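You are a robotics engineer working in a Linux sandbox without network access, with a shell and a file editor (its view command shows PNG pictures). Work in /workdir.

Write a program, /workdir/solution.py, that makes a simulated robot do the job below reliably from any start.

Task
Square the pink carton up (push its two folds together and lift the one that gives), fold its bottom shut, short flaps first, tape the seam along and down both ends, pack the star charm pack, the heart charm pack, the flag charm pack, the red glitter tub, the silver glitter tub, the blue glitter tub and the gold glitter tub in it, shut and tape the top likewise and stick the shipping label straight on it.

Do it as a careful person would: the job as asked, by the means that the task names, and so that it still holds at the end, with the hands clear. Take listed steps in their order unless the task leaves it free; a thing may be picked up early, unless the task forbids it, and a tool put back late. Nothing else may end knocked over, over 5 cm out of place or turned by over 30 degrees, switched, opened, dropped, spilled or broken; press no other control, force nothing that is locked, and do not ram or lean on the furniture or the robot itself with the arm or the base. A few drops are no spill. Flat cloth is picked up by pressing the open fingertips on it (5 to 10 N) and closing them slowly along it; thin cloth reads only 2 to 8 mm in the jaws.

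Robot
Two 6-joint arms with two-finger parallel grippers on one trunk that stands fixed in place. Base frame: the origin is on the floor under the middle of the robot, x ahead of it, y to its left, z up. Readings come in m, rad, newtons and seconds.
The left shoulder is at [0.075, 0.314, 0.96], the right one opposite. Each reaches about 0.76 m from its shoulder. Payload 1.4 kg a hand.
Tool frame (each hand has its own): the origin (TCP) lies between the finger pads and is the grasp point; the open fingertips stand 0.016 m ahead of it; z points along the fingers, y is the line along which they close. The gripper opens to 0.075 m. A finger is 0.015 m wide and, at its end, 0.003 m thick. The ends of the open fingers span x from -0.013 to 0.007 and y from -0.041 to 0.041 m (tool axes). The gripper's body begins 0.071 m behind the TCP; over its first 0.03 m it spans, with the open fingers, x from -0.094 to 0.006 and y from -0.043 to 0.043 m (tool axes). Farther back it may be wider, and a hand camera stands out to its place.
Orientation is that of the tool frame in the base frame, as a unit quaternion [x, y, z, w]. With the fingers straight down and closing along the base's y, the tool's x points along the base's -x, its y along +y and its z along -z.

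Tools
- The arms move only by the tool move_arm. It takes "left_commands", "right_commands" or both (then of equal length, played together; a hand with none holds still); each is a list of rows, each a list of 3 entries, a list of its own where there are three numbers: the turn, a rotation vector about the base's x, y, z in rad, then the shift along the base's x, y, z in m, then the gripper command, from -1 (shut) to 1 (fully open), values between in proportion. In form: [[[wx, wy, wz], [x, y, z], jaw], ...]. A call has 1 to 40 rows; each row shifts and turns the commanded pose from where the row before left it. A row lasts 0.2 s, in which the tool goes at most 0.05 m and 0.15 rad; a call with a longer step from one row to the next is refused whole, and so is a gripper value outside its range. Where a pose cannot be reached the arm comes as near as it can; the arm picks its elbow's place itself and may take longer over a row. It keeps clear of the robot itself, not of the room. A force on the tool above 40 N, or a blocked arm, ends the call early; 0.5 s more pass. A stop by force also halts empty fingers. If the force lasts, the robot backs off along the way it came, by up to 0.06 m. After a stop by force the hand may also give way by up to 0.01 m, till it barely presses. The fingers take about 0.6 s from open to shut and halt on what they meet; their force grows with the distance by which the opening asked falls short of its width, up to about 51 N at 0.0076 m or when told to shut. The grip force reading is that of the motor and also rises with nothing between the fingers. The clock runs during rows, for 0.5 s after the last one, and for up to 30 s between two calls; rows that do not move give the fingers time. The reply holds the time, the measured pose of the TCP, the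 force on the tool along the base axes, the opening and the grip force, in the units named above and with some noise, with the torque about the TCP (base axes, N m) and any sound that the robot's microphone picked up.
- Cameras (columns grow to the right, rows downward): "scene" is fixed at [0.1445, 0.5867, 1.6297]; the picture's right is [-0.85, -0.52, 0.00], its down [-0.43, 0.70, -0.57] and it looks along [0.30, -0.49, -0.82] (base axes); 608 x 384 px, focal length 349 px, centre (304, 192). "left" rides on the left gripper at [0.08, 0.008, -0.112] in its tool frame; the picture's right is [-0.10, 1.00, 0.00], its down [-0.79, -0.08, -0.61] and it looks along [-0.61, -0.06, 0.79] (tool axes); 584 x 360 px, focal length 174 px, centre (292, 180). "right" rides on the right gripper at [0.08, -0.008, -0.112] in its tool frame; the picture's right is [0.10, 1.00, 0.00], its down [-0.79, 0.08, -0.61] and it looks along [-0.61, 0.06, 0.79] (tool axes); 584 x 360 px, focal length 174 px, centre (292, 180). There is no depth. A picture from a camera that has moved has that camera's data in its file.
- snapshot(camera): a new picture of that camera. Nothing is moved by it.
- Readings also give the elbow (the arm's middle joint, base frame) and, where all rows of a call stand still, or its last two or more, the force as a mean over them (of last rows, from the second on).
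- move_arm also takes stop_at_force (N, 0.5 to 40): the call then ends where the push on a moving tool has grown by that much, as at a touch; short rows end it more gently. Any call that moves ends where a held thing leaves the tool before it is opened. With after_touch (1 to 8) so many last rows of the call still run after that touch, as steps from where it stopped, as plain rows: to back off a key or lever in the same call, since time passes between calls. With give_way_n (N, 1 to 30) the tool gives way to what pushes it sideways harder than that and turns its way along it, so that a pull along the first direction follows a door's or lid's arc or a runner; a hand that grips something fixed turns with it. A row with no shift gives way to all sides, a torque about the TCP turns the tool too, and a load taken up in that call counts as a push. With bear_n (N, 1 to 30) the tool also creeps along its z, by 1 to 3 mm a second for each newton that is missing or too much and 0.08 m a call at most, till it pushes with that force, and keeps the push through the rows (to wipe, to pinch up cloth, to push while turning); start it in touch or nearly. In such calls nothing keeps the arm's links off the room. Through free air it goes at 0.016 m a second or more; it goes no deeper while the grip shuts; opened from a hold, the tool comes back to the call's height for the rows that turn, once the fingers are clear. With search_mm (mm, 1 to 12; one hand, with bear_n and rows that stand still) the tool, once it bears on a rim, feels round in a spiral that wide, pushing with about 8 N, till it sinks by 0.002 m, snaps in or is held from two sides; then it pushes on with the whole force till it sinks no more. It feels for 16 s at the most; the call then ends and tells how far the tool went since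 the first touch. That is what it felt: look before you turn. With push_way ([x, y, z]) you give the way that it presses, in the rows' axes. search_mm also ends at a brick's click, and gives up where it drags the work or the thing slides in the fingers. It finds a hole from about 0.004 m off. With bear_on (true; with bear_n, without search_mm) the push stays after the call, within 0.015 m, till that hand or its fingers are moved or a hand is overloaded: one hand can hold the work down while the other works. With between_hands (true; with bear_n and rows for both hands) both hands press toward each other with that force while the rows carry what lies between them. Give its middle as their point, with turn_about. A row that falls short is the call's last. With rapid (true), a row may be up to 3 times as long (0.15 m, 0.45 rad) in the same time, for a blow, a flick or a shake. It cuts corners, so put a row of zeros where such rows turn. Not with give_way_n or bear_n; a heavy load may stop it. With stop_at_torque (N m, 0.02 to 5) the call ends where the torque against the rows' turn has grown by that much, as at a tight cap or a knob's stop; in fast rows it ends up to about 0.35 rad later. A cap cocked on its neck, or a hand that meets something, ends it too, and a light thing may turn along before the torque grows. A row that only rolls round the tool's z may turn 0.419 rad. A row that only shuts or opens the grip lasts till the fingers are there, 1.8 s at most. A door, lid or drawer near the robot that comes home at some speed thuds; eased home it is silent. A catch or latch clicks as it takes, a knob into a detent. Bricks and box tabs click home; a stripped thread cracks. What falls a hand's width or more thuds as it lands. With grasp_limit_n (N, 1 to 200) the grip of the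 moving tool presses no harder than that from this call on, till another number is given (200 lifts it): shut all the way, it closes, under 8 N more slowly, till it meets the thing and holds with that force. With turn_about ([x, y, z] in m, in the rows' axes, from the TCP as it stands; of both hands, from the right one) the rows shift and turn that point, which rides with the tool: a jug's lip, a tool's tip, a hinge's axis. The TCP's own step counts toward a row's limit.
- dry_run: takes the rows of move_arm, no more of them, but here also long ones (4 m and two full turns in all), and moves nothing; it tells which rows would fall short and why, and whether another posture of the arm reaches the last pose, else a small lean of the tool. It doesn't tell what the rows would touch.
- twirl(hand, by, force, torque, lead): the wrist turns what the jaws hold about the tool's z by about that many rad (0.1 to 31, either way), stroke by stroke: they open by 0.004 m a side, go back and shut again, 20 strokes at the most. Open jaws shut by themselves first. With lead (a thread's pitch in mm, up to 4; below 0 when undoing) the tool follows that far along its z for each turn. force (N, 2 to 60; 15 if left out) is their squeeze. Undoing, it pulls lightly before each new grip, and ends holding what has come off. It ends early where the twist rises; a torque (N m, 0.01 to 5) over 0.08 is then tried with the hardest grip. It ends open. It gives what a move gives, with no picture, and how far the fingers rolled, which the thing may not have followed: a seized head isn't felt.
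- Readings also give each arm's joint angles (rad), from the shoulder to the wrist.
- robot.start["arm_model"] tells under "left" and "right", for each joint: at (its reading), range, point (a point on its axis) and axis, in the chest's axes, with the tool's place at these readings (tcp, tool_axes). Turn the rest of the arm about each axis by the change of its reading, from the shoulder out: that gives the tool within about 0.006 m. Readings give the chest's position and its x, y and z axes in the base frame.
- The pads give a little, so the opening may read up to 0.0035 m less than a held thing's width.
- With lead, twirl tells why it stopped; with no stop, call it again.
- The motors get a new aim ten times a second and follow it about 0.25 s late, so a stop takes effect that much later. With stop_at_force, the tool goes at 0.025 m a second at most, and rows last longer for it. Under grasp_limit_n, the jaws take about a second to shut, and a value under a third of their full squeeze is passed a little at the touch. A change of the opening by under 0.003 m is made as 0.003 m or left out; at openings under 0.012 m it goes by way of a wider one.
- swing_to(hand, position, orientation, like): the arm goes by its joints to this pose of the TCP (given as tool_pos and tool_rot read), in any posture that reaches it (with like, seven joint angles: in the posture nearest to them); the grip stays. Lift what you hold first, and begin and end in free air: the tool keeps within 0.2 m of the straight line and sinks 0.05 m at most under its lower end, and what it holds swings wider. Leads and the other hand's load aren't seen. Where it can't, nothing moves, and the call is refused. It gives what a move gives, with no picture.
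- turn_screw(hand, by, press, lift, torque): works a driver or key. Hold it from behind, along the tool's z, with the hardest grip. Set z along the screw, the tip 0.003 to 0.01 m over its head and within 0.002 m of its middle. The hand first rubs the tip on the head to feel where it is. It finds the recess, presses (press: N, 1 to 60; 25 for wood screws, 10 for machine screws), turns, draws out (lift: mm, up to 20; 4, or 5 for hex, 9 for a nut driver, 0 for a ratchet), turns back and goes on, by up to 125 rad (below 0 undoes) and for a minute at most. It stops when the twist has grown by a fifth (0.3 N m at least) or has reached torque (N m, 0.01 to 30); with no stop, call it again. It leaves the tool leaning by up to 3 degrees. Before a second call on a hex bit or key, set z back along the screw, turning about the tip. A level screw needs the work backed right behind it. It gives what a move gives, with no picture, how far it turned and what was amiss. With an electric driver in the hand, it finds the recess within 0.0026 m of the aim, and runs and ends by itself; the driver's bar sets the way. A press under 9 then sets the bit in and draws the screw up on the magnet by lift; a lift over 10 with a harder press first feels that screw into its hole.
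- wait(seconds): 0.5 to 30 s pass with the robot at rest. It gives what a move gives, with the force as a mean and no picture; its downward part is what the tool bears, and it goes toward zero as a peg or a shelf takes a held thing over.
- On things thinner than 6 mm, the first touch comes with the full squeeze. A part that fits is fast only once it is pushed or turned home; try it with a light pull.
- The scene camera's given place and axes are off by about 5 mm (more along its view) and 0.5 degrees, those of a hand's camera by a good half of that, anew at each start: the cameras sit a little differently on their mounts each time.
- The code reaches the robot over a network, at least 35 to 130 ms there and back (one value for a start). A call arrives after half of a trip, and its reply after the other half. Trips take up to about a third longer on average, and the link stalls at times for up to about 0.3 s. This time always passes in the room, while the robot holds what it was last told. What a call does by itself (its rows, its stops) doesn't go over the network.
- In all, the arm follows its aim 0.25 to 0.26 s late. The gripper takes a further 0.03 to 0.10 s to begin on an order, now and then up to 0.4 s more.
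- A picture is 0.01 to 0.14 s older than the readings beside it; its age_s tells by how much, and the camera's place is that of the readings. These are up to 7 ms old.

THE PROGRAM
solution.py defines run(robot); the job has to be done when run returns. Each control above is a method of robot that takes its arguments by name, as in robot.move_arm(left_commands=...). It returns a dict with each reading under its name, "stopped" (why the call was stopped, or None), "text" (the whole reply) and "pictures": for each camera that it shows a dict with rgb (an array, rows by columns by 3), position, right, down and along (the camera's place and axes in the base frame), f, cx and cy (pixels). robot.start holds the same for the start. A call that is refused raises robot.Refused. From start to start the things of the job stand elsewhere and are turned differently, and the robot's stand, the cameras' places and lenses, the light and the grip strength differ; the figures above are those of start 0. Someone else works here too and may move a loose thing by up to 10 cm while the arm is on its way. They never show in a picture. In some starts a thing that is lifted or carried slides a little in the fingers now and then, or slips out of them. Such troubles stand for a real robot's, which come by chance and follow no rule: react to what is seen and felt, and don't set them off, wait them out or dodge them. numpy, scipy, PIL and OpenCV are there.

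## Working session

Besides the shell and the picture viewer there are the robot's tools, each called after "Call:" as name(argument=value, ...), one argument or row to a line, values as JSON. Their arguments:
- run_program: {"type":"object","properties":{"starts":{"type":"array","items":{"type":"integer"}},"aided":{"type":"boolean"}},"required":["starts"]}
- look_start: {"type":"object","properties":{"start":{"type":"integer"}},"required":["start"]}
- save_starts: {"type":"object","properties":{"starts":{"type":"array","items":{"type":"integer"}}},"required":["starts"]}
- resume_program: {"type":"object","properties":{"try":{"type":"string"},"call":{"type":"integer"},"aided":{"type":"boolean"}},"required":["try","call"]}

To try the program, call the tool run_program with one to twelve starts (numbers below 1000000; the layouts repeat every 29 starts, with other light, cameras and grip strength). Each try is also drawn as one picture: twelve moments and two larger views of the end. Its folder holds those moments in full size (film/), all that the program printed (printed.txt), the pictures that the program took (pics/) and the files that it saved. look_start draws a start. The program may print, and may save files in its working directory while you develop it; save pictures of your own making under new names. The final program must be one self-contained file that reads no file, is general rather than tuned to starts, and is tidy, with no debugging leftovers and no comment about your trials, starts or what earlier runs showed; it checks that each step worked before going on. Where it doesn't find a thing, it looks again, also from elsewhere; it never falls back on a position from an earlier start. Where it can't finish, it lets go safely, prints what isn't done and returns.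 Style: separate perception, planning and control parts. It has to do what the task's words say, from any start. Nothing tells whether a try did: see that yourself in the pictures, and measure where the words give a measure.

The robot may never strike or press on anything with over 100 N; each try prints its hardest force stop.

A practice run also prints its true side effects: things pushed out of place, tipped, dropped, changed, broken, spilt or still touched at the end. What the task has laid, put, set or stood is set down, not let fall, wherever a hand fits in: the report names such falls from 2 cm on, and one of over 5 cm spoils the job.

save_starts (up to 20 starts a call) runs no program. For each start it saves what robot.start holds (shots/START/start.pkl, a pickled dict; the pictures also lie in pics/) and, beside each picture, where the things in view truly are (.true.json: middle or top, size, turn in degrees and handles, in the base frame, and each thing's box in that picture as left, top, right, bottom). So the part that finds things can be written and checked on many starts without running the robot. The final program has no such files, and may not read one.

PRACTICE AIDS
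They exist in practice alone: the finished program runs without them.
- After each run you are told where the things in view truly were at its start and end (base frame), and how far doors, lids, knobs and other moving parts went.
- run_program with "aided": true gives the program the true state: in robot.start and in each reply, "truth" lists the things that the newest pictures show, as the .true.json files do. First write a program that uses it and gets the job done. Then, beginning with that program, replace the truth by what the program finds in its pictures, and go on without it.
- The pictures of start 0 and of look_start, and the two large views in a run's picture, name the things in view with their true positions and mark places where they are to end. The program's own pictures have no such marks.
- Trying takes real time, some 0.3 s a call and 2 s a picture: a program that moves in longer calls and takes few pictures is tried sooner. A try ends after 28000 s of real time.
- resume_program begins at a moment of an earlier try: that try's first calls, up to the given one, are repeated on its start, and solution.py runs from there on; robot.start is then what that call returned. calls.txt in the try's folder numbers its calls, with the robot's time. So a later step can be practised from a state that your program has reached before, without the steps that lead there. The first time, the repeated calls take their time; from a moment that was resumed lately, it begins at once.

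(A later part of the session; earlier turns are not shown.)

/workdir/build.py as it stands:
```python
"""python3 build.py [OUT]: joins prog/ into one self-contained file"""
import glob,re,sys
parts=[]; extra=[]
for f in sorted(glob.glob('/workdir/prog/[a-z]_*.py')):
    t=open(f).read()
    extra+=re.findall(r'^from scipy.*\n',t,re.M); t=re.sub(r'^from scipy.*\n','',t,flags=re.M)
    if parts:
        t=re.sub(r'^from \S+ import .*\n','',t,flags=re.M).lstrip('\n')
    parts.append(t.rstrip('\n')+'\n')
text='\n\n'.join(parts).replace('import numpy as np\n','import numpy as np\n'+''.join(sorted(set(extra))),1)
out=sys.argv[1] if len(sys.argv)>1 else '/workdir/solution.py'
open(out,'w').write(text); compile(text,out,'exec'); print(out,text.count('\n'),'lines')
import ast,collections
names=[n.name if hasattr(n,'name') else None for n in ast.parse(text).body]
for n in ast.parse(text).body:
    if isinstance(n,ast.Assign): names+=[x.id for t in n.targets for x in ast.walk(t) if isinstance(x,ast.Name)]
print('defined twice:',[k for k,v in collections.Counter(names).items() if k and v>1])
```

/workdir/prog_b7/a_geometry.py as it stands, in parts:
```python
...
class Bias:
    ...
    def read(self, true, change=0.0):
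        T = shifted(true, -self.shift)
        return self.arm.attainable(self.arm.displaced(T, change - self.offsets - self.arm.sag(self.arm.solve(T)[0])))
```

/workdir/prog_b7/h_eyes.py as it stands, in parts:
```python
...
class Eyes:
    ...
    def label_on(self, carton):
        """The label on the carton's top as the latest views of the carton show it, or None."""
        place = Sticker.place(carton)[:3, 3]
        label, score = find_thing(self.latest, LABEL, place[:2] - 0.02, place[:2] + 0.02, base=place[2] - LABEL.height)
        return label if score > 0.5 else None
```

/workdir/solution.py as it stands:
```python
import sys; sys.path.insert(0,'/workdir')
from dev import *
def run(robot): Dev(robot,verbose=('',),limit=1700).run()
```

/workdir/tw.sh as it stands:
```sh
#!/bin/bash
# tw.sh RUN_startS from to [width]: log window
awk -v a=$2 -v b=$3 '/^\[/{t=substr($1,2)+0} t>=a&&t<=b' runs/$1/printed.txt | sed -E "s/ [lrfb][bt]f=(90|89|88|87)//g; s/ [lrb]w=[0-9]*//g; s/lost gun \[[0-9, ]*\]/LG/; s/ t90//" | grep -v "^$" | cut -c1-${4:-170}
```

View /workdir/v/a.png

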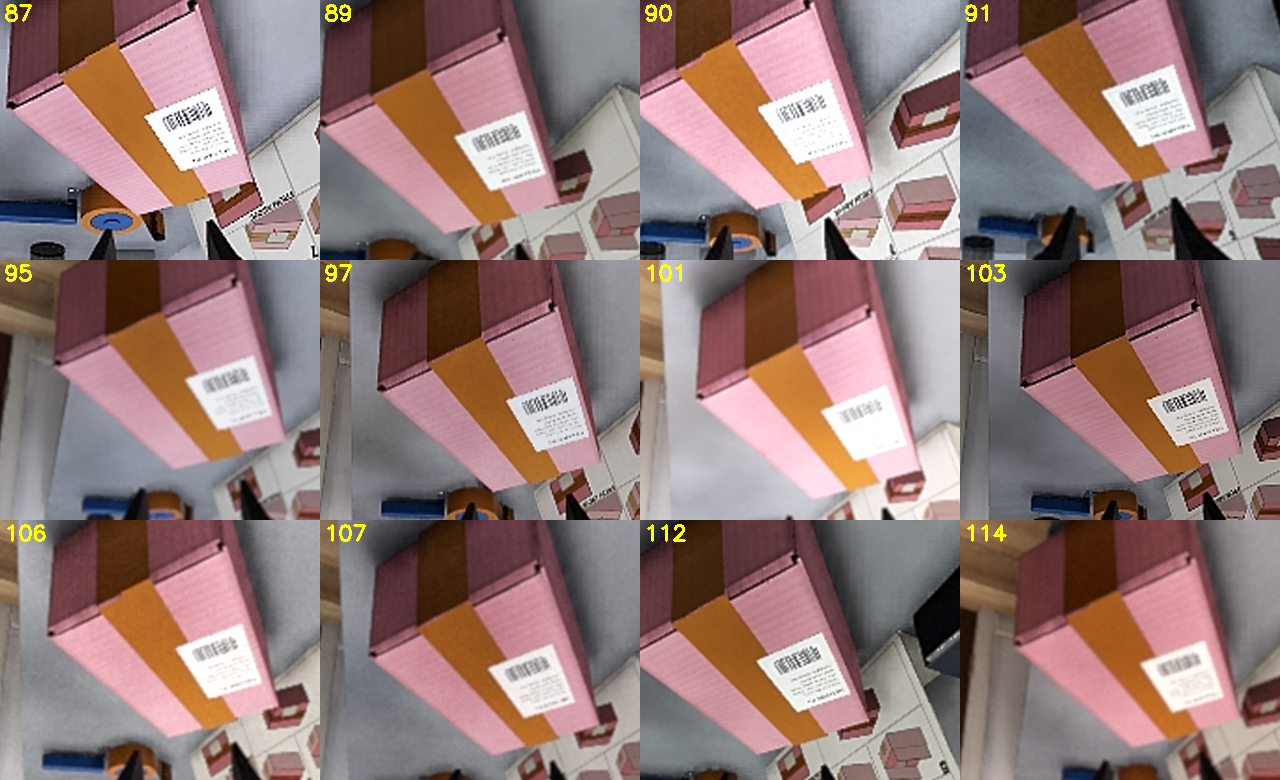

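```bash
cd /workdir; ./tw.sh 071_start107 735 800 170; echo; ./tw.sh 071_start97 780 830 170; echo; grep "shipping label" runs/071_start101/printed.txt | cut -c1-150
```

```text
[737] descend:25 l(481,161,789) e(-4,2,2) F(-1,0,2) w64 | 
[738] descend:27 l(484,159,768) e(-1,0,0) F(-2,1,2) w64 | 
[739] descend:31 l(486,159,762) e(1,0,0) F(-3,1,2) w64 | 
[741] take:101 l(486,159,762) e(1,0,-1) F(3,-3,3) w39 | 
[742] take:107 l(489,157,805) e(4,-2,-6) F(0,1,-2) w39 | 
[747] descend:25 l(392,97,788) e(-2,2,1) F(-1,0,1) w39 | 
[748] descend:27 l(395,94,767) e(1,-1,-1) F(0,1,2) w39 | 
[749] descend:31 l(395,95,763) e(1,0,1) F(4,-3,7) w39 | 
[750] let_go:50 l(394,94,762) e(0,-1,0) F(-2,1,1) w64 | 
[751] let_go:51 l(397,93,828) e(3,-2,-4) F(1,1,-2) w64 | 
   red glitter tub [110] (394,93) s0.92 err(-3,-4) 0 z0.758 t0
   red glitter tub [111] (396,96) s0.80 err(-1,-1) 0 z0.758 t0
[762] descend:25 r(390,93,793) e(-4,-4,-1) F(-1,-2,2) w64 | 
[763] descend:27 r(396,94,771) e(0,-2,-3) F(-4,-6,1) w64 | 
[764] descend:31 r(396,94,764) e(0,-2,-5) F(5,6,-2) w64 | 
[765] take:101 r(396,95,764) e(0,-1,-5) F(-1,-2,-1) w34 | 
## TROUBLE call 545 t=765 pack 4 of the goods: the right hand missed the red glitter tub ['pack:54', 'stow:59', 'take:104', 'expect:18']
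Trying again to pack 4 of the goods: the right hand missed the red glitter tub.
[768] back_off:63 l(294,420,1049) e(1,1,1) F(-1,-2,-2) w64 r(392,103,895) e(4,3,-2) F(-1,-4,0) w34 | 
   carton [112, 113, 114] (515,-157) y-79 l0 f(4,-3,-28,-27) a0.85 n252 err(1,-3,1) -0.6 | C(589,-139,792) y-78 btf=-9 rtf=-28
   carton [112, 113, 114] (515,-157) y-79 l0 f(4,-3,-27,-27) a0.84 n251 err(1,-3,1) -0.6 | C(589,-139,792) y-78 btf=-9 rtf=-28
   carton [115, 116, 117] (512,-156) y-79 l-0 f(3,-4,-31,-25) a0.73 n187 err(-2,-2,1) -0.9 | C(589,-139,792) y-78 btf=-9 ltf=-28 rtf=-28
   carton [115, 116, 117] (512,-156) y-79 l-0 f(3,-4,-31,-25) a0.74 n197 err(-2,-2,1) -0.8 | C(589,-139,792) y-78 btf=-9 ltf=-28 rtf=-28
     left=2     right=-10     near=-29     far=-26   blue glitter tub [115, 116, 117] (497,78) s0.91 err(-5,-2) 0 z0.758 t0
   red glitter tub [122] (433,19) s0.86 err(-4,0) 0 z0.758 t0
[798] descend:25 l(424,30,785) e(-4,3,-2) F(-2,1,2) w64 | 
[798] descend:27 l(432,21,767) e(1,-1,0) F(-3,2,2) w64 | 
[799] descend:31 l(432,20,765) e(1,-3,2) F(-1,2,3) w64 | 

[780] stow:64 r(497,-242,822) e(-2,-2,0) F(0,0,2) w39 | 
[781] stow:65 r(498,-241,792) e(0,0,-2) F(0,-1,2) w39 | 
[783] stow:66 r(497,-240,782) e(0,1,0) F(0,0,2) w39 | 
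[784] stow:69 r(498,-240,781) e(1,1,-1) F(-4,-1,2) w49 | 
[786] stow:70 r(519,-219,957) e(3,2,-9) F(1,-1,-3) w49 | 
== 17 pack 5 of the goods: t=787.4 call 563
   blue glitter tub [117] (657,224) s0.89 err(-5,2) 0 z0.758 t0
[796] descend:25 l(647,224,784) e(-6,-1,-3) F(-8,2,0) w64 | 
[797] descend:27 l(652,221,773) e(-5,-3,5) F(-18,7,20) w64 | 
## TROUBLE call 568 t=797 pack 6 of the goods: something is in the way of the fingers at the blue glitter tub ['pack:53', '<genexpr>:53', 'bring:41', 'shift:164', 'take:9
Trying again to pack 6 of the goods: something is in the way of the fingers at the blue glitter tub.
[800] back_off:63 l(640,226,964) e(2,0,4) F(-9,0,-2) w64 r(288,-418,1046) e(0,0,-1) F(-3,2,-3) w49 | 
   carton [118, 119, 120] (505,-157) y-80 l-0 f(4,-15,-31,-30) a0.77 n241 err(0,1,1) 0.1 | C(581,-144,792) y-80 btf=-16 rtf=-27
   carton [118, 119, 120] (505,-157) y-80 l-0 f(4,-15,-31,-30) a0.77 n241 err(0,1,1) 0.1 | C(581,-144,792) y-80 btf=-16 rtf=-27
   carton [121, 122, 123] (504,-157) y-80 l-0 f(4,-12,-32,-26) a0.79 n285 err(-2,1,1) -0.3 | C(581,-144,792) y-80 btf=-16 ltf=-30 rtf=-27
     left=2     right=-17     near=-30     far=-29   blue glitter tub [124] (657,220) s0.91 err(-5,-2) 0 z0.758 t0
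[815] descend:25 l(649,220,785) e(-4,0,-2) F(-8,2,1) w64 | 
[816] descend:27 l(660,224,772) e(3,4,4) F(-3,4,2) w64 | 
[816] descend:31 l(661,223,765) e(4,3,3) F(-1,4,6) w63 | 
[818] take:101 l(661,218,763) e(4,-2,0) F(-7,1,2) w38 | 
[819] take:107 l(656,219,807) e(8,-1,-4) F(7,-1,-1) w38 | 
[823] descend:25 l(385,83,785) e(-5,3,-2) F(-3,1,1) w38 | 
[824] descend:27 l(394,78,768) e(0,-2,1) F(-2,2,2) w38 | 
[825] descend:31 l(398,78,765) e(4,-2,3) F(-3,2,6) w38 | 
[826] let_go:50 l(394,80,762) e(0,0,0) F(0,-1,-1) w64 | 
[827] let_go:51 l(383,77,832) e(0,-3,-1) F(1,0,-2) w64 | 
   blue glitter tub [125] (396,76) s0.90 err(-3,-1) 0 z0.758 t0
   blue glitter tub [126] (397,78) s0.90 err(-2,1) 0 z0.758 t0

   shipping label [0, 0, 0] (691,24) s0.95 None
   shipping label [177] (690,25) s0.98 err(-5,2) -1 z0.815 t0
   shipping label [181, 182, 183] (532,-121) s0.49 err(0,-2) -0 z0.845 t0
   shipping label [190, 191, 192] (532,-120) s0.54 err(0,-1) -0 z0.845 t0
```

```bash
cd /workdir; sed -i 's/        return label if score > 0.5 else None/        return label if score > 0.42 else None/' prog/h_eyes.py; python3 build.py; wc -l solution.py; sed -n 1,48p solution.py; grep -n -i -E "start [0-9]|trial|debug|todo|pickle|open\(|truth|print\(" solution.py | cut -c1-160; awk 'length>150' solution.py | wc -l; grep -n "^# [A-Z]" solution.py; python3 - <<'E'
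import ast,re
src=open('/workdir/solution.py').read(); t=ast.parse(src)
names=[n.name for n in ast.walk(t) if isinstance(n,(ast.FunctionDef,ast.ClassDef))]
consts=[x.id for n in ast.walk(t) if isinstance(n,ast.Assign) for tg in n.targets for x in ast.walk(tg) if isinstance(x,ast.Name) and x.id.isupper()]
print('unused',[n for n in set(names+consts) if len(re.findall(r'\b'+n+r'\b',src))<2])
E
```

```text
/workdir/solution.py 3324 lines
defined twice: []
3324 solution.py
"""Squares up a flat carton, tapes its bottom, packs it, tapes its top and labels it, with two soft arms."""
import copy
import itertools
import re
from contextlib import suppress
from dataclasses import dataclass, replace
from functools import partial

import cv2
import numpy as np
from scipy.linalg import block_diag
from scipy.ndimage import maximum_filter1d
from scipy.optimize import lsq_linear
from scipy.spatial.transform import Rotation

# ---------------------------------------------------------------------------------------------------------------------
# Geometry and kinematics. Lengths are in metres; angles are in degrees, except joint values and rotation vectors.
# ---------------------------------------------------------------------------------------------------------------------

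HANDS = ("left", "right")
SIDE = {"left": 1.0, "right": -1.0}
OTHER = {"left": "right", "right": "left"}
X, Y, Z = np.eye(3)
DOWN = np.diag([-1.0, 1.0, -1.0])
TABLE = 0.74


def vec(*values):
    return np.array(values, float)


def unit(v):
    return np.asarray(v, float) / np.linalg.norm(v)


def sin(angle):
    return np.sin(np.radians(angle))


def cos(angle):
    return np.cos(np.radians(angle))


def bearing(v):
    return np.degrees(np.arctan2(v[1], v[0]))


def wrap(angle, period=360.0):
230:    """How the truth differs from an arm's readings: joint offsets, a shift, and the camera's place on the tool."""
786:    # The readings are close to the truth in the middle of the work space; most of their error is in the wrist.
1332:def footprint(thing):
1339:    size = footprint(thing)[0, 3]
2157:            near = clearance(footprint(thing), scene.working_room()) < 0.11 and not thing.fallen
2415:                if other.kind != kind and clearance(footprint(other), needed) < 0:
2439:            inside = [thing for thing in self.scene.goods.values() if thing.kind not in but and clearance(footprint(thing), keep_out) < 0]
2461:            if (access(thing, scene) < 0.26 or clearance(footprint(thing), keep_out) < 0) and not self.put_by(kind, keep_out):
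2463:        expect(min(clearance(footprint(thing), keep_out) for thing in scene.goods.values()) > -0.015, "the goods stay in the way")
3300:                print(f"Trying again to {words}: {trouble}.")
3309:                print(f"While withdrawing: {trouble}.")
3317:                print(f"Giving up: {trouble}. Not done: {'; '.join(words for words, _ in steps)}.")
0
17:# Geometry and kinematics. Lengths are in metres; angles are in degrees, except joint values and rotation vectors.
224:# The arms as they are planned with: calibration moves their bases to where they truly are.
247:# Models of the robot's hands and of the things of the job
491:# Perception: pictures, and fitting the outlines of models to them
775:# Perception: calibrating the arms on the flat carton, and finding the things of the job
1060:# Planning: ways through free air
1107:# Planning: where the hands look from, and where things are put
1111:# Joint values that show the flat carton under widely different turns of each wrist joint.
1346:# Ways of taking the gun, as a turn about the roll's axis and a pitch. For taping the camera is over the roll.
1471:# Planning: the hands on the carton
1845:# Control: the two soft arms, moved by true poses and by the forces they are to exert
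2070:# Looking: moving the cameras to where they can see, and keeping the scene up to date
2267:# Control: taking things up and setting them down
2618:# Control: squaring the carton up, standing it and folding its flaps
2840:# Control: turning the carton over
2916:# Control: taping
3067:# Control: packing
3137:# Control: the label
3213:# The job
unused []
```

```bash
cd /workdir; cp solution.py sol_b8.py; rm -rf prog_b8; cp -r prog prog_b8
```

```text
(no output)
```

Call:
run_program(
  starts=[117,121,122,125,127,128,129,131,133,137,139,142],
  aided=false,
)

```text
start 117: the program ran to its end; ended at 1207 s after 870 calls; force stops 0; side effects: none; picture: runs/072_start117/film.png
truly, at the start (base frame, m): star charm pack middle [0.551, 0.022, 0.753], turned -45.0 degrees; pink carton inside top [0.48, -0.235, 0.818], turned -90.0 degrees; heart charm pack middle [0.452, 0.105, 0.753], turned -179.0 degrees; flag charm pack middle [0.584, -0.068, 0.753], turned -123.0 degrees; red glitter tub middle [0.475, -0.04, 0.758], turned -147.0 degrees; silver glitter tub middle [0.383, 0.018, 0.758], turned -151.0 degrees; blue glitter tub middle [0.621, 0.154, 0.758], turned -69.0 degrees; gold glitter tub middle [0.391, 0.099, 0.758], turned -2.0 degrees; shipping label middle [0.673, 0.02, 0.815], turned -90.0 degrees; pink carton left bottom flap middle [0.44, -0.2, 0.748], turned to 0.0 degrees (shut 90.0, open 0.0); pink carton front bottom flap middle [0.436, -0.235, 0.742], turned to 0.0 degrees (shut 90.0, open 0.0); ball of twine middle [0.5, 0.25, 0.775], turned 40.0 degrees; pink carton left wall middle [0.525, -0.2, 0.748], turned to 2.0 degrees (shut 90.0, open 0.0); pink carton back bottom flap middle [0.436, -0.385, 0.751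], turned to 0.0 degrees (shut 90.0, open 0.0); pink carton left top flap middle [0.61, -0.2, 0.748], turned to 0.0 degrees (shut 90.0, open 0.0); pink carton right bottom flap middle [0.44, -0.42, 0.744], turned to -0.0 degrees (shut 90.0, open 0.0)
truly, at the end (base frame, m): pink carton middle [0.55, -0.094, 0.792], turned -40.0 degrees; shipping label middle [0.52, -0.118, 0.845], turned -130.0 degrees; pink carton back wall middle [0.451, -0.211, 0.792], turned to 90.3 degrees (shut 90.0, open 0.0); pink carton back top flap middle [0.476, -0.182, 0.843], turned to 90.2 degrees (shut 90.0, open 0.0); ball of twine middle [0.5, 0.25, 0.775], turned 40.0 degrees; pink carton right top flap middle [0.557, -0.2, 0.839], turned to 89.9 degrees (shut 90.0, open 0.0); pink carton left top flap middle [0.445, -0.105, 0.839], turned to 89.9 degrees (shut 90.0, open 0.0); pink carton right wall middle [0.586, -0.225, 0.792], turned to 89.7 degrees (shut 90.0, open 0.0); blue tape gun middle [0.543, -0.625, 0.769], turned 10.0 degrees; pink carton front top flap middle [0.525, -0.123, 0.843], turned to 90.2 degrees (shut 90.0, open 0.0); pink carton left wall middle [0.415, -0.08, 0.792], turned to 89.7 degrees (shut 90.0, open 0.0)
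truly, parts that move: pink carton left bottom flap turns from 90 (shut) to 0 (open) degrees: 0 at the start, 0 to 130.5 on the way, 89.7 at the end; pink carton front bottom flap turns from 90 (shut) to 0 (open) degrees: 0 at the start, -9.8 to 90.3 on the way, 90 at the end; pink carton left wall turns from 90 (shut) to 0 (open) degrees: 2 at the start, 2 to 135.1 on the way, 89.7 at the end; pink carton back bottom flap turns from 90 (shut) to 0 (open) degrees: 0 at the start, -39.7 to 90.3 on the way, 90 at the end; pink carton left top flap turns from 90 (shut) to 0 (open) degrees: 0 at the start, -53.4 to 124 on the way, 89.9 at the end; pink carton right bottom flap turns from 90 (shut) to 0 (open) degrees: -0 at the start, -0 to 135.2 on the way, 89.7 at the end; pink carton back wall turns from 90 (shut) to 0 (open) degrees: 178 at the start, 45 to 178 on the way, 90.3 at the end; pink carton right wall turns from 90 (shut) to 0 (open) degrees: 2 at the start, 2 to 135.1 on the way, 89.7 at the end

start 121: the program ran to its end; ended at 1098 s after 792 calls; force stops 0; side effects: none; picture: runs/072_start121/film.png
truly, at the start (base frame, m): pink carton middle [0.504, -0.208, 0.742], turned -79.0 degrees; star charm pack middle [0.403, 0.083, 0.753], turned 178.0 degrees; pink carton inside top [0.46, -0.217, 0.818], turned -79.0 degrees; heart charm pack middle [0.559, 0.085, 0.753], turned 1.0 degrees; flag charm pack middle [0.511, -0.04, 0.753], turned 170.0 degrees; red glitter tub middle [0.41, -0.017, 0.758], turned 84.0 degrees; silver glitter tub middle [0.593, 0.221, 0.758], turned -98.0 degrees; blue glitter tub middle [0.493, 0.18, 0.758], turned -136.0 degrees; gold glitter tub middle [0.362, -0.082, 0.758], turned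 -26.0 degrees; shipping label middle [0.683, 0.137, 0.815], turned -102.0 degrees; pink carton left bottom flap middle [0.414, -0.191, 0.748], turned to 0.0 degrees (shut 90.0, open 0.0); pink carton front bottom flap middle [0.417, -0.226, 0.742], turned to 0.0 degrees (shut 90.0, open 0.0); pink carton left wall middle [0.497, -0.174, 0.748], turned to 2.0 degrees (shut 90.0, open 0.0); pink carton back bottom flap middle [0.446, -0.373, 0.751], turned to 0.0 degrees (shut 90.0, open 0.0); pink carton left top flap middle [0.58, -0.157, 0.748], turned to 0.0 degrees (shut 90.0, open 0.0); pink carton back wall middle [0.534, -0.355, 0.751], turned to 178.0 degrees (shut 90.0, open 0.0)
truly, at the end (base frame, m): pink carton middle [0.553, -0.098, 0.792], turned -42.0 degrees; shipping label middle [0.528, -0.127, 0.845], turned -132.0 degrees; ball of twine middle [0.5, 0.3, 0.775], turned 40.0 degrees; pink carton back wall middle [0.452, -0.214, 0.792], turned to 90.5 degrees (shut 90.0, open 0.0); pink carton back top flap middle [0.477, -0.185, 0.843], turned to 90.1 degrees (shut 90.0, open 0.0); pink carton left top flap middle [0.448, -0.107, 0.839], turned to 89.8 degrees (shut 90.0, open 0.0); pink carton front top flap middle [0.528, -0.127, 0.843], turned to 90.1 degrees (shut 90.0, open 0.0); pink carton left wall middle [0.419, -0.082, 0.792], turned to 89.5 degrees (shut 90.0, open 0.0); blue tape gun middle [0.597, -0.583, 0.769], turned 4.0 degrees
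truly, parts that move: pink carton left bottom flap turns from 90 (shut) to 0 (open) degrees: 0 at the start, 0 to 128.2 on the way, 89.7 at the end; pink carton front bottom flap turns from 90 (shut) to 0 (open) degrees: 0 at the start, -4.9 to 90.3 on the way, 90 at the end; pink carton left wall turns from 90 (shut) to 0 (open) degrees: 2 at the start, 2 to 135.1 on the way, 89.5 at the end; pink carton back bottom flap turns from 90 (shut) to 0 (open) degrees: 0 at the start, -38.1 to 90.3 on the way, 90 at the end; pink carton left top flap turns from 90 (shut) to 0 (open) degrees: 0 at the start, -60.6 to 121.8 on the way, 89.8 at the end; pink carton back wall turns from 90 (shut) to 0 (open) degrees: 178 at the start, 45 to 178 on the way, 90.5 at the end; pink carton front top flap turns from 90 (shut) to 0 (open) degrees: 0 at the start, 0 to 90.3 on the way, 90.1 at the end; pink carton back top flap turns from 90 (shut) to 0 (open) degrees: 0 at the start, -40.2 to 90.2 on the way, 90.1 at the end

start 122: the program ran to its end; ended at 1113 s after 821 calls; force stops 0; side effects: none; picture: runs/072_start122/film.png
truly, at the start (base frame, m): pink carton middle [0.425, -0.185, 0.742], turned -90.0 degrees; star charm pack middle [0.478, 0.131, 0.753], turned -69.0 degrees; pink carton inside top [0.38, -0.185, 0.818], turned -90.0 degrees; heart charm pack middle [0.355, 0.06, 0.753], turned -59.0 degrees; flag charm pack middle [0.457, -0.022, 0.753], turned -179.0 degrees; red glitter tub middle [0.265, -0.044, 0.758], turned -135.0 degrees; silver glitter tub middle [0.473, 0.048, 0.758], turned -3.0 degrees; blue glitter tub middle [0.278, 0.086, 0.758], turned 88.0 degrees; gold glitter tub middle [0.552, 0.169, 0.758],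 turned 70.0 degrees; shipping label middle [0.573, 0.07, 0.815], turned -90.0 degrees; pink carton left bottom flap middle [0.34, -0.15, 0.748], turned to 0.0 degrees (shut 90.0, open 0.0); pink carton front bottom flap middle [0.336, -0.185, 0.742], turned to 0.0 degrees (shut 90.0, open 0.0); pink carton left wall middle [0.425, -0.15, 0.748], turned to 2.0 degrees (shut 90.0, open 0.0); ball of twine middle [0.4, 0.3, 0.775], turned 40.0 degrees; pink carton back bottom flap middle [0.336, -0.335, 0.751], turned to 0.0 degrees (shut 90.0, open 0.0); pink carton left top flap middle [0.51, -0.15, 0.748], turned to 0.0 degrees (shut 90.0, open 0.0)
truly, at the end (base frame, m): pink carton middle [0.496, -0.092, 0.792], turned -40.0 degrees; shipping label middle [0.473, -0.119, 0.845], turned -130.0 degrees; ball of twine middle [0.4, 0.3, 0.775], turned 40.0 degrees; pink carton back wall middle [0.399, -0.211, 0.792], turned to 90.8 degrees (shut 90.0, open 0.0); pink carton back top flap middle [0.423, -0.182, 0.843], turned to 90.1 degrees (shut 90.0, open 0.0); blue tape gun middle [0.444, -0.576, 0.769], turned 11.0 degrees; pink carton right top flap middle [0.504, -0.2, 0.839], turned to 89.8 degrees (shut 90.0, open 0.0); pink carton left top flap middle [0.392, -0.104, 0.839], turned to 89.8 degrees (shut 90.0, open 0.0); pink carton right wall middle [0.533, -0.224, 0.792], turned to 89.2 degrees (shut 90.0, open 0.0); pink carton front top flap middle [0.472, -0.122, 0.843], turned to 90.0 degrees (shut 90.0, open 0.0); pink carton left wall middle [0.362, -0.08, 0.792], turned to 89.2 degrees (shut 90.0, open 0.0); ball of twine middle [0.61, 0.27, 0.775], turned 0.0 degrees; carton leaflet middle [0.664, -0.28, 0.887], turned -90.0 degrees; pen pot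 middle [0.39, -0.795, 0.789], turned 0.0 degrees
truly, parts that move: pink carton left bottom flap turns from 90 (shut) to 0 (open) degrees: 0 at the start, 0 to 130.8 on the way, 89.7 at the end; pink carton front bottom flap turns from 90 (shut) to 0 (open) degrees: 0 at the start, -11.7 to 90.3 on the way, 89.9 at the end; pink carton left wall turns from 90 (shut) to 0 (open) degrees: 2 at the start, 2 to 135.1 on the way, 89.2 at the end; pink carton back bottom flap turns from 90 (shut) to 0 (open) degrees: 0 at the start, -38.4 to 90.3 on the way, 90 at the end; pink carton left top flap turns from 90 (shut) to 0 (open) degrees: 0 at the start, -57.1 to 118.7 on the way, 89.8 at the end; pink carton right bottom flap turns from 90 (shut) to 0 (open) degrees: -0 at the start, -0 to 134.6 on the way, 89.7 at the end; pink carton right wall turns from 90 (shut) to 0 (open) degrees: 2 at the start, 2 to 135.1 on the way, 89.2 at the end; pink carton back wall turns from 90 (shut) to 0 (open) degrees: 178 at the start, 45 to 178 on the way, 90.8 at the end
Trying again to pack 2 of the goods: the right hand missed the heart charm pack.

start 125: the program ran to its end; ended at 1156 s after 801 calls; force stops 0; side effects: none; picture: runs/072_start125/film.png
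truly, at the start (base frame, m): pink carton middle [0.495, -0.134, 0.742], turned -87.0 degrees; star charm pack middle [0.41, 0.022, 0.753], turned 94.0 degrees; pink carton inside top [0.45, -0.136, 0.818], turned -87.0 degrees; heart charm pack middle [0.57, 0.234, 0.753], turned -142.0 degrees; flag charm pack middle [0.549, 0.045, 0.753], turned 98.0 degrees; red glitter tub middle [0.565, 0.123, 0.758], turned -38.0 degrees; silver glitter tub middle [0.457, 0.229, 0.758], turned -145.0 degrees; blue glitter tub middle [0.371, 0.196, 0.758], turned -102.0 degrees; gold glitter tub middle [0.399, 0.103, 0.758], turned -121.0 degrees; shipping label middle [0.647, 0.134, 0.815], turned -93.0 degrees; pink carton left bottom flap middle [0.408, -0.103, 0.748], turned to 0.0 degrees (shut 90.0, open 0.0); pink carton front bottom flap middle [0.406, -0.138, 0.742], turned to 0.0 degrees (shut 90.0, open 0.0); ball of twine middle [0.45, 0.35, 0.775], turned 40.0 degrees; pink carton left wall middle [0.493, -0.099, 0.748], turned to 2.0 degrees (shut 90.0, open 0.0); pink carton back bottom flap middle [0.413, -0.288, 0.751], turned to 0.0 degrees (shut 90.0, open 0.0); pink carton left top flap middle [0.578, -0.094, 0.748], turned to 0.0 degrees (shut 90.0, open 0.0)
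truly, at the end (base frame, m): pink carton middle [0.506, -0.089, 0.792], turned -39.0 degrees; shipping label middle [0.482, -0.113, 0.845], turned -129.0 degrees; ball of twine middle [0.45, 0.35, 0.775], turned 40.0 degrees; pink carton back wall middle [0.41, -0.209, 0.792], turned to 90.3 degrees (shut 90.0, open 0.0); pink carton back top flap middle [0.434, -0.179, 0.843], turned to 90.2 degrees (shut 90.0, open 0.0); blue tape gun middle [0.525, -0.534, 0.769], turned -1.0 degrees; pink carton left top flap middle [0.401, -0.103, 0.839], turned to 89.9 degrees (shut 90.0, open 0.0); pink carton front top flap middle [0.482, -0.119, 0.843], turned to 90.2 degrees (shut 90.0, open 0.0); pink carton left wall middle [0.371, -0.079, 0.792], turned to 89.7 degrees (shut 90.0, open 0.0); pen pot middle [0.44, -0.745, 0.789], turned 0.0 degrees; ball of twine middle [0.66, 0.32, 0.775], turned 0.0 degrees
truly, parts that move: pink carton left bottom flap turns from 90 (shut) to 0 (open) degrees: 0 at the start, 0 to 133.3 on the way, 89.7 at the end; pink carton front bottom flap turns from 90 (shut) to 0 (open) degrees: 0 at the start, -10.5 to 90.3 on the way, 90 at the end; pink carton left wall turns from 90 (shut) to 0 (open) degrees: 2 at the start, 2 to 135 on the way, 89.7 at the end; pink carton back bottom flap turns from 90 (shut) to 0 (open) degrees: 0 at the start, -39.4 to 90.3 on the way, 90 at the end; pink carton left top flap turns from 90 (shut) to 0 (open) degrees: 0 at the start, -63 to 119.8 on the way, 89.9 at the end; pink carton back wall turns from 90 (shut) to 0 (open) degrees: 178 at the start, 45 to 178 on the way, 90.3 at the end; pink carton back top flap turns from 90 (shut) to 0 (open) degrees: 0 at the start, -41 to 90.3 on the way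, 90.2 at the end; pink carton front top flap turns from 90 (shut) to 0 (open) degrees: 0 at the start, -1.5 to 90.3 on the way, 90.2 at the end
Trying again to make room: the left hand missed the star charm pack.

start 127: the program ran to its end; ended at 1108 s after 778 calls; force stops 0; side effects: none; picture: runs/072_start127/film.png
truly, at the start (base frame, m): pink carton middle [0.477, -0.186, 0.742], turned -86.0 degrees; star charm pack middle [0.442, 0.076, 0.753], turned -90.0 degrees; pink carton inside top [0.433, -0.19, 0.818], turned -86.0 degrees; heart charm pack middle [0.506, 0.158, 0.753], turned 60.0 degrees; flag charm pack middle [0.519, 0.045, 0.753], turned -28.0 degrees; red glitter tub middle [0.351, 0.063, 0.758], turned -52.0 degrees; silver glitter tub middle [0.613, 0.154, 0.758], turned -170.0 degrees; blue glitter tub middle [0.389, 0.187, 0.758], turned -135.0 degrees; gold glitter tub middle [0.407, -0.012, 0.758], turned -59.0 degrees; shipping label middle [0.627, 0.01, 0.815], turned -66.0 degrees; pink carton left bottom flap middle [0.39, -0.158, 0.748], turned to 0.0 degrees (shut 90.0, open 0.0); pink carton front bottom flap middle [0.389, -0.193, 0.742], turned to 0.0 degrees (shut 90.0, open 0.0); pink carton left wall middle [0.475, -0.151, 0.748], turned to 2.0 degrees (shut 90.0, open 0.0); ball of twine middle [0.45, 0.3, 0.775], turned 40.0 degrees; pink carton back bottom flap middle [0.4, -0.342, 0.751], turned to 0.0 degrees (shut 90.0, open 0.0); pink carton left top flap middle [0.559, -0.145, 0.748], turned to 0.0 degrees (shut 90.0, open 0.0)
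truly, at the end (base frame, m): pink carton middle [0.503, -0.088, 0.792], turned -38.0 degrees; shipping label middle [0.474, -0.114, 0.845], turned -127.0 degrees; ball of twine middle [0.45, 0.3, 0.775], turned 40.0 degrees; pink carton back wall middle [0.41, -0.21, 0.792], turned to 90.2 degrees (shut 90.0, open 0.0); blue tape gun middle [0.475, -0.516, 0.769], turned 10.0 degrees; pink carton back top flap middle [0.433, -0.18, 0.843], turned to 90.2 degrees (shut 90.0, open 0.0); pink carton left top flap middle [0.398, -0.104, 0.839], turned to 89.9 degrees (shut 90.0, open 0.0); pink carton front top flap middle [0.48, -0.118, 0.843], turned to 90.2 degrees (shut 90.0, open 0.0); pink carton left wall middle [0.368, -0.081, 0.792], turned to 89.8 degrees (shut 90.0, open 0.0); ball of twine middle [0.66, 0.27, 0.775], turned 0.0 degrees; carton leaflet middle [0.714, -0.28, 0.887], turned -90.0 degrees; pen pot middle [0.44, -0.795, 0.789], turned 0.0 degrees
truly, parts that move: pink carton left bottom flap turns from 90 (shut) to 0 (open) degrees: 0 at the start, 0 to 129.7 on the way, 89.7 at the end; pink carton front bottom flap turns from 90 (shut) to 0 (open) degrees: 0 at the start, -8.8 to 90.3 on the way, 90 at the end; pink carton left wall turns from 90 (shut) to 0 (open) degrees: 2 at the start, 2 to 135 on the way, 89.8 at the end; pink carton back bottom flap turns from 90 (shut) to 0 (open) degrees: 0 at the start, -37.3 to 90.3 on the way, 90 at the end; pink carton left top flap turns from 90 (shut) to 0 (open) degrees: 0 at the start, -62.3 to 122.9 on the way, 89.9 at the end; pink carton right bottom flap turns from 90 (shut) to 0 (open) degrees: -0 at the start, -0 to 139.9 on the way, 89.7 at the end; pink carton back wall turns from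 90 (shut) to 0 (open) degrees: 178 at the start, 45 to 178 on the way, 90.2 at the end; pink carton back top flap turns from 90 (shut) to 0 (open) degrees: 0 at the start, -41.9 to 90.3 on the way, 90.2 at the end

start 128: the program ran to its end; ended at 353 s after 269 calls; force stops 0; side effects: none; picture: runs/072_start128/film.png
truly, at the start (base frame, m): pink carton middle [0.443, -0.225, 0.742], turned -87.0 degrees; star charm pack middle [0.435, 0.11, 0.753], turned 111.0 degrees; pink carton inside top [0.398, -0.228, 0.818], turned -87.0 degrees; heart charm pack middle [0.354, 0.233, 0.753], turned 14.0 degrees; flag charm pack middle [0.542, -0.011, 0.753], turned 176.0 degrees; red glitter tub middle [0.542, 0.133, 0.758], turned -93.0 degrees; silver glitter tub middle [0.37, -0.034, 0.758], turned 159.0 degrees; blue glitter tub middle [0.311, 0.061, 0.758], turned -116.0 degrees; gold glitter tub middle [0.511, 0.211, 0.758], turned 2.0 degrees; shipping label middle [0.623, 0.07, 0.815], turned -90.0 degrees; pink carton left bottom flap middle [0.356, -0.195, 0.748], turned to 0.0 degrees (shut 90.0, open 0.0); pink carton front bottom flap middle [0.354, -0.23, 0.742], turned to 0.0 degrees (shut 90.0, open 0.0); pink carton left wall middle [0.441, -0.19, 0.748], turned to 2.0 degrees (shut 90.0, open 0.0); pink carton left top flap middle [0.526, -0.186, 0.748], turned to 0.0 degrees (shut 90.0, open 0.0); pink carton front top flap middle [0.531, -0.221, 0.742], turned to 0.0 degrees (shut 90.0, open 0.0); pink carton back bottom flap middle [0.362, -0.38, 0.751], turned to 0.0 degrees (shut 90.0, open 0.0)
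truly, at the end (base frame, m): pink carton middle [0.475, 0.075, 0.891], turned 146.0 degrees; star charm pack middle [0.434, 0.113, 0.753], turned 111.0 degrees; pink carton inside top [0.428, 0.006, 0.922], turned 146.0 degrees; heart charm pack middle [0.354, 0.233, 0.753], turned 14.0 degrees; red glitter tub middle [0.542, 0.133, 0.758], turned -93.0 degrees; silver glitter tub middle [0.571, 0.199, 0.758], turned -141.0 degrees; blue glitter tub middle [0.305, 0.071, 0.758], turned -98.0 degrees; shipping label middle [0.623, 0.07, 0.815], turned -90.0 degrees; blue tape gun middle [0.533, -0.393, 0.769], turned 103.0 degrees; pink carton right wall middle [0.338, 0.076, 0.878], turned to 88.5 degrees (shut 90.0, open 0.0); pink carton right bottom flap middle [0.365, 0.047, 0.925], turned to 87.7 degrees (shut 90.0, open 0.0); pink carton right top flap middle [0.347, 0.088, 0.794], turned to 0.5 degrees (shut 90.0, open 0.0); pink carton back bottom flap middle [0.394, -0.039, 0.947], turned to 42.5 degrees (shut 90.0, open 0.0); pink carton back wall middle [0.387, -0.049, 0.865], turned to 91.5 degrees (shut 90.0, open 0.0); pink carton front bottom flap middle [0.451, 0.04, 0.96], turned to 50.6 degrees (shut 90.0, open 0.0); pink carton front top flap middle [0.483, 0.087, 0.803], turned to 1.2 degrees (shut 90.0, open 0.0)
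truly, parts that move: pink carton left bottom flap turns from 90 (shut) to 0 (open) degrees: 0 at the start, 0 to 127.9 on the way, 88.1 at the end; pink carton front bottom flap turns from 90 (shut) to 0 (open) degrees: 0 at the start, -9.9 to 90.3 on the way, 50.6 at the end; pink carton left wall turns from 90 (shut) to 0 (open) degrees: 2 at the start, 2 to 135 on the way, 88.5 at the end; pink carton left top flap turns from 90 (shut) to 0 (open) degrees: 0 at the start, 0 to 0 on the way, -0 at the end; pink carton front top flap turns from 90 (shut) to 0 (open) degrees: 0 at the start, 0 to 7.6 on the way, 1.2 at the end; pink carton back bottom flap turns from 90 (shut) to 0 (open) degrees: 0 at the start, -37.9 to 87.9 on the way, 42.5 at the end; pink carton right bottom flap turns from 90 (shut) to 0 (open) degrees: -0 at the start, -0 to 137.4 on the way, 87.7 at the end; pink carton back wall turns from 90 (shut) to 0 (open) degrees: 178 at the start, 45 to 178 on the way, 91.5 at the end
Trying again to tape the bottom: the arm was stopped: stopped in row 24 (right hand): the held thing left the tool; the commanded pose is now the measured one.
Trying again to tape the bottom: the carton is not seen as it should be.
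Trying again to tape the bottom: the carton is not seen as it should be.
Giving up: the carton is not seen as it should be. Not done: tape the bottom; lay the carton on its side; stand it upright; open its top wide; pack 1 of the goods; pack 2 of the goods; pack 3 of the goods; pack 4 of the goods; pack 5 of the goods; pack 6 of the goods; pack 7 of the goods; fold the top's short flaps; start the top's first long flap; fold the top's long flaps; tape the top; put the gun back; stick the label on; smooth the label down.

start 129: the program ran to its end; ended at 1174 s after 851 calls; force stops 0; side effects: none; picture: runs/072_start129/film.png
truly, at the start (base frame, m): pink carton middle [0.533, -0.14, 0.742], turned -90.0 degrees; star charm pack middle [0.519, 0.144, 0.753], turned -88.0 degrees; pink carton inside top [0.489, -0.14, 0.818], turned -90.0 degrees; heart charm pack middle [0.572, 0.222, 0.753], turned -11.0 degrees; flag charm pack middle [0.596, 0.036, 0.753], turned 66.0 degrees; red glitter tub middle [0.507, 0.028, 0.758], turned -87.0 degrees; silver glitter tub middle [0.451, 0.146, 0.758], turned -176.0 degrees; blue glitter tub middle [0.638, 0.126, 0.758], turned -174.0 degrees; gold glitter tub middle [0.453, 0.317, 0.758], turned -122.0 degrees; shipping label middle [0.732, 0.116, 0.815], turned -70.0 degrees; pink carton left bottom flap middle [0.448, -0.106, 0.748], turned to 0.0 degrees (shut 90.0, open 0.0); pink carton front bottom flap middle [0.444, -0.141, 0.742], turned to 0.0 degrees (shut 90.0, open 0.0); pink carton left wall middle [0.533, -0.105, 0.748], turned to 2.0 degrees (shut 90.0, open 0.0); pink carton back bottom flap middle [0.445, -0.291, 0.751], turned to 0.0 degrees (shut 90.0, open 0.0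); ball of twine middle [0.55, 0.35, 0.775], turned 40.0 degrees; pink carton back wall middle [0.534, -0.29, 0.751], turned to 178.0 degrees (shut 90.0, open 0.0)
truly, at the end (base frame, m): pink carton middle [0.556, -0.097, 0.792], turned -41.0 degrees; shipping label middle [0.528, -0.129, 0.845], turned -131.0 degrees; pink carton back wall middle [0.455, -0.213, 0.792], turned to 90.2 degrees (shut 90.0, open 0.0); pink carton back top flap middle [0.48, -0.184, 0.843], turned to 90.1 degrees (shut 90.0, open 0.0); ball of twine middle [0.55, 0.35, 0.775], turned 40.0 degrees; pink carton right top flap middle [0.561, -0.204, 0.839], turned to 89.8 degrees (shut 90.0, open 0.0); pink carton left top flap middle [0.45, -0.107, 0.839], turned to 89.8 degrees (shut 90.0, open 0.0); blue tape gun middle [0.578, -0.528, 0.769], turned 5.0 degrees; pink carton right wall middle [0.59, -0.229, 0.792], turned to 89.8 degrees (shut 90.0, open 0.0); pink carton front top flap middle [0.531, -0.126, 0.843], turned to 90.0 degrees (shut 90.0, open 0.0); pink carton left wall middle [0.421, -0.082, 0.792], turned to 89.8 degrees (shut 90.0, open 0.0)
truly, parts that move: pink carton left bottom flap turns from 90 (shut) to 0 (open) degrees: 0 at the start, 0 to 131.3 on the way, 89.7 at the end; pink carton front bottom flap turns from 90 (shut) to 0 (open) degrees: 0 at the start, -9.6 to 90.3 on the way, 90 at the end; pink carton left wall turns from 90 (shut) to 0 (open) degrees: 2 at the start, 2 to 135 on the way, 89.8 at the end; pink carton back bottom flap turns from 90 (shut) to 0 (open) degrees: 0 at the start, -38.3 to 90.3 on the way, 90 at the end; pink carton back wall turns from 90 (shut) to 0 (open) degrees: 178 at the start, 45 to 178 on the way, 90.2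 at the end; pink carton left top flap turns from 90 (shut) to 0 (open) degrees: 0 at the start, -62.9 to 123.5 on the way, 89.8 at the end; pink carton back top flap turns from 90 (shut) to 0 (open) degrees: 0 at the start, -40.9 to 90.3 on the way, 90.1 at the end; pink carton right bottom flap turns from 90 (shut) to 0 (open) degrees: -0 at the start, -0 to 136.1 on the way, 89.7 at the end

start 131: the program ran to its end; ended at 969 s after 688 calls; force stops 0; side effects: none; picture: runs/072_start131/film.png
truly, at the start (base frame, m): pink carton middle [0.444, -0.24, 0.742], turned -88.0 degrees; star charm pack middle [0.513, 0.076, 0.753], turned 114.0 degrees; pink carton inside top [0.399, -0.241, 0.818], turned -88.0 degrees; heart charm pack middle [0.407, -0.071, 0.753], turned -123.0 degrees; flag charm pack middle [0.388, 0.041, 0.753], turned -167.0 degrees; red glitter tub middle [0.561, -0.004, 0.758], turned 148.0 degrees; silver glitter tub middle [0.6, 0.116, 0.758], turned -47.0 degrees; blue glitter tub middle [0.385, 0.121, 0.758], turned 19.0 degrees; gold glitter tub middle [0.467, 0.003, 0.758], turned 99.0 degrees; shipping label middle [0.691, 0.058, 0.815], turned -104.0 degrees; pink carton left bottom flap middle [0.358, -0.208, 0.748], turned to 0.0 degrees (shut 90.0, open 0.0); pink carton front bottom flap middle [0.355, -0.243, 0.742], turned to 0.0 degrees (shut 90.0, open 0.0); pink carton left wall middle [0.443, -0.205, 0.748], turned to 2.0 degrees (shut 90.0, open 0.0); pink carton left top flap middle [0.527, -0.202, 0.748], turned to 0.0 degrees (shut 90.0, open 0.0); pink carton front top flap middle [0.533, -0.237, 0.742], turned to 0.0 degrees (shut 90.0, open 0.0); pink carton back bottom flap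 middle [0.36, -0.393, 0.751], turned to 0.0 degrees (shut 90.0, open 0.0)
truly, at the end (base frame, m): pink carton middle [0.597, -0.161, 0.792], turned -79.0 degrees; star charm pack middle [0.552, -0.101, 0.76], turned -179.0 degrees; pink carton inside top [0.521, -0.176, 0.748], turned -79.0 degrees; heart charm pack middle [0.573, -0.232, 0.76], turned -67.0 degrees; flag charm pack middle [0.563, -0.165, 0.757], turned -158.0 degrees; red glitter tub middle [0.488, -0.1, 0.765], turned -113.0 degrees; silver glitter tub middle [0.517, -0.258, 0.765], turned -95.0 degrees; blue glitter tub middle [0.494, 0.173, 0.76], turned -127.0 degrees; gold glitter tub middle [0.393, 0.288, 0.758], turned 130.0 degrees; shipping label middle [0.691, 0.058, 0.815], turned -104.0 degrees; pink carton back top flap middle [0.436, -0.194, 0.88], turned to -16.3 degrees (shut 90.0, open 0.0); pink carton right top flap middle [0.547, -0.304, 0.873], turned to -28.4 degrees (shut 90.0, open 0.0); pink carton back wall middle [0.446, -0.192, 0.792], turned to 90.5 degrees (shut 90.0, open 0.0); ball of twine middle [0.5, 0.25, 0.775], turned 40.0 degrees; pink carton right wall middle [0.543, -0.286, 0.792], turned to 89.5 degrees (shut 90.0, open 0.0); blue tape gun middle [0.506, -0.636, 0.769], turned 32.0 degrees
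truly, parts that move: pink carton left bottom flap turns from 90 (shut) to 0 (open) degrees: 0 at the start, 0 to 130.2 on the way, 89.8 at the end; pink carton front bottom flap turns from 90 (shut) to 0 (open) degrees: 0 at the start, -8.7 to 90.3 on the way, 90.1 at the end; pink carton left wall turns from 90 (shut) to 0 (open) degrees: 2 at the start, 2 to 135.1 on the way, 89.5 at the end; pink carton left top flap turns from 90 (shut) to 0 (open) degrees: 0 at the start, -60 to 0 on the way, -30 at the end; pink carton front top flap turns from 90 (shut) to 0 (open) degrees: 0 at the start, -0.5 to 4.6 on the way, -0.5 at the end; pink carton back bottom flap turns from 90 (shut) to 0 (open) degrees: 0 at the start, -39 to 90.3 on the way, 90 at the end; pink carton right bottom flap turns from 90 (shut) to 0 (open) degrees: -0 at the start, -0 to 134.9 on the way, 89.8 at the end; pink carton back wall turns from 90 (shut) to 0 (open) degrees: 178 at the start, 45 to 178 on the way, 90.5 at the end
Trying again to pack 6 of the goods: the left hand missed the blue glitter tub.
Trying again to pack 6 of the goods: the left hand missed the blue glitter tub.
Trying again to pack 6 of the goods: the left hand missed the blue glitter tub.
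Giving up: the left hand missed the blue glitter tub. Not done: pack 6 of the goods; pack 7 of the goods; fold the top's short flaps; start the top's first long flap; fold the top's long flaps; tape the top; put the gun back; stick the label on; smooth the label down.

start 133: the program ran to its end; ended at 1220 s after 838 calls; force stops 0; side effects: none; picture: runs/072_start133/film.png
truly, at the start (base frame, m): pink carton middle [0.449, -0.149, 0.742], turned -77.0 degrees; star charm pack middle [0.445, 0.122, 0.753], turned -84.0 degrees; pink carton inside top [0.406, -0.159, 0.818], turned -77.0 degrees; heart charm pack middle [0.556, 0.275, 0.753], turned -150.0 degrees; flag charm pack middle [0.55, 0.063, 0.753], turned 131.0 degrees; red glitter tub middle [0.322, 0.078, 0.758], turned -119.0 degrees; silver glitter tub middle [0.477, 0.253, 0.758], turned -144.0 degrees; blue glitter tub middle [0.366, 0.218, 0.758], turned -64.0 degrees; gold glitter tub middle [0.429, 0.036, 0.758], turned -139.0 degrees; shipping label middle [0.635, 0.082, 0.815], turned -95.0 degrees; pink carton left bottom flap middle [0.358, -0.134, 0.748], turned to 0.0 degrees (shut 90.0, open 0.0); pink carton front bottom flap middle [0.363, -0.169, 0.742], turned to 0.0 degrees (shut 90.0, open 0.0); pink carton left wall middle [0.441, -0.115, 0.748], turned to 2.0 degrees (shut 90.0, open 0.0); ball of twine middle [0.45, 0.35, 0.775], turned 40.0 degrees; pink carton left top flap middle [0.524, -0.095, 0.748], turned to 0.0 degrees (shut 90.0, open 0.0); pink carton front top flap middle [0.536, -0.128, 0.742], turned to 0.0 degrees (shut 90.0, open 0.0)
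truly, at the end (base frame, m): pink carton middle [0.501, -0.085, 0.792], turned -37.0 degrees; shipping label middle [0.476, -0.11, 0.845], turned -127.0 degrees; ball of twine middle [0.45, 0.35, 0.775], turned 40.0 degrees; pink carton back wall middle [0.408, -0.207, 0.792], turned to 90.3 degrees (shut 90.0, open 0.0); pink carton back top flap middle [0.432, -0.177, 0.843], turned to 90.2 degrees (shut 90.0, open 0.0); blue tape gun middle [0.486, -0.53, 0.769], turned 21.0 degrees; pink carton left top flap middle [0.396, -0.101, 0.839], turned to 89.9 degrees (shut 90.0, open 0.0); pink carton front top flap middle [0.478, -0.115, 0.843], turned to 90.2 degrees (shut 90.0, open 0.0); pink carton left wall middle [0.366, -0.078, 0.792], turned to 89.7 degrees (shut 90.0, open 0.0); pen pot middle [0.44, -0.745, 0.789], turned 0.0 degrees; ball of twine middle [0.66, 0.32, 0.775], turned 0.0 degrees
truly, parts that move: pink carton left bottom flap turns from 90 (shut) to 0 (open) degrees: 0 at the start, 0 to 129.8 on the way, 89.7 at the end; pink carton front bottom flap turns from 90 (shut) to 0 (open) degrees: 0 at the start, -10.6 to 90.3 on the way, 89.9 at the end; pink carton left wall turns from 90 (shut) to 0 (open) degrees: 2 at the start, 2 to 135.1 on the way, 89.7 at the end; pink carton left top flap turns from 90 (shut) to 0 (open) degrees: 0 at the start, -51.9 to 122 on the way, 89.9 at the end; pink carton front top flap turns from 90 (shut) to 0 (open) degrees: 0 at the start, -0.1 to 90.3 on the way, 90.2 at the end; pink carton back bottom flap turns from 90 (shut) to 0 (open) degrees: 0 at the start, -38.2 to 90.3 on the way, 90 at the end; pink carton right wall turns from 90 (shut) to 0 (open) degrees: 2 at the start, 2 to 135.1 on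 the way, 89.7 at the end; pink carton back wall turns from 90 (shut) to 0 (open) degrees: 178 at the start, 45 to 178 on the way, 90.3 at the end
Trying again to make room: the left hand missed the star charm pack.
Trying again to pack 3 of the goods: something is in the way of the fingers at the flag charm pack.

start 137: the program ran to its end; ended at 797 s after 584 calls; force stops 0; side effects: none; picture: runs/072_start137/film.png
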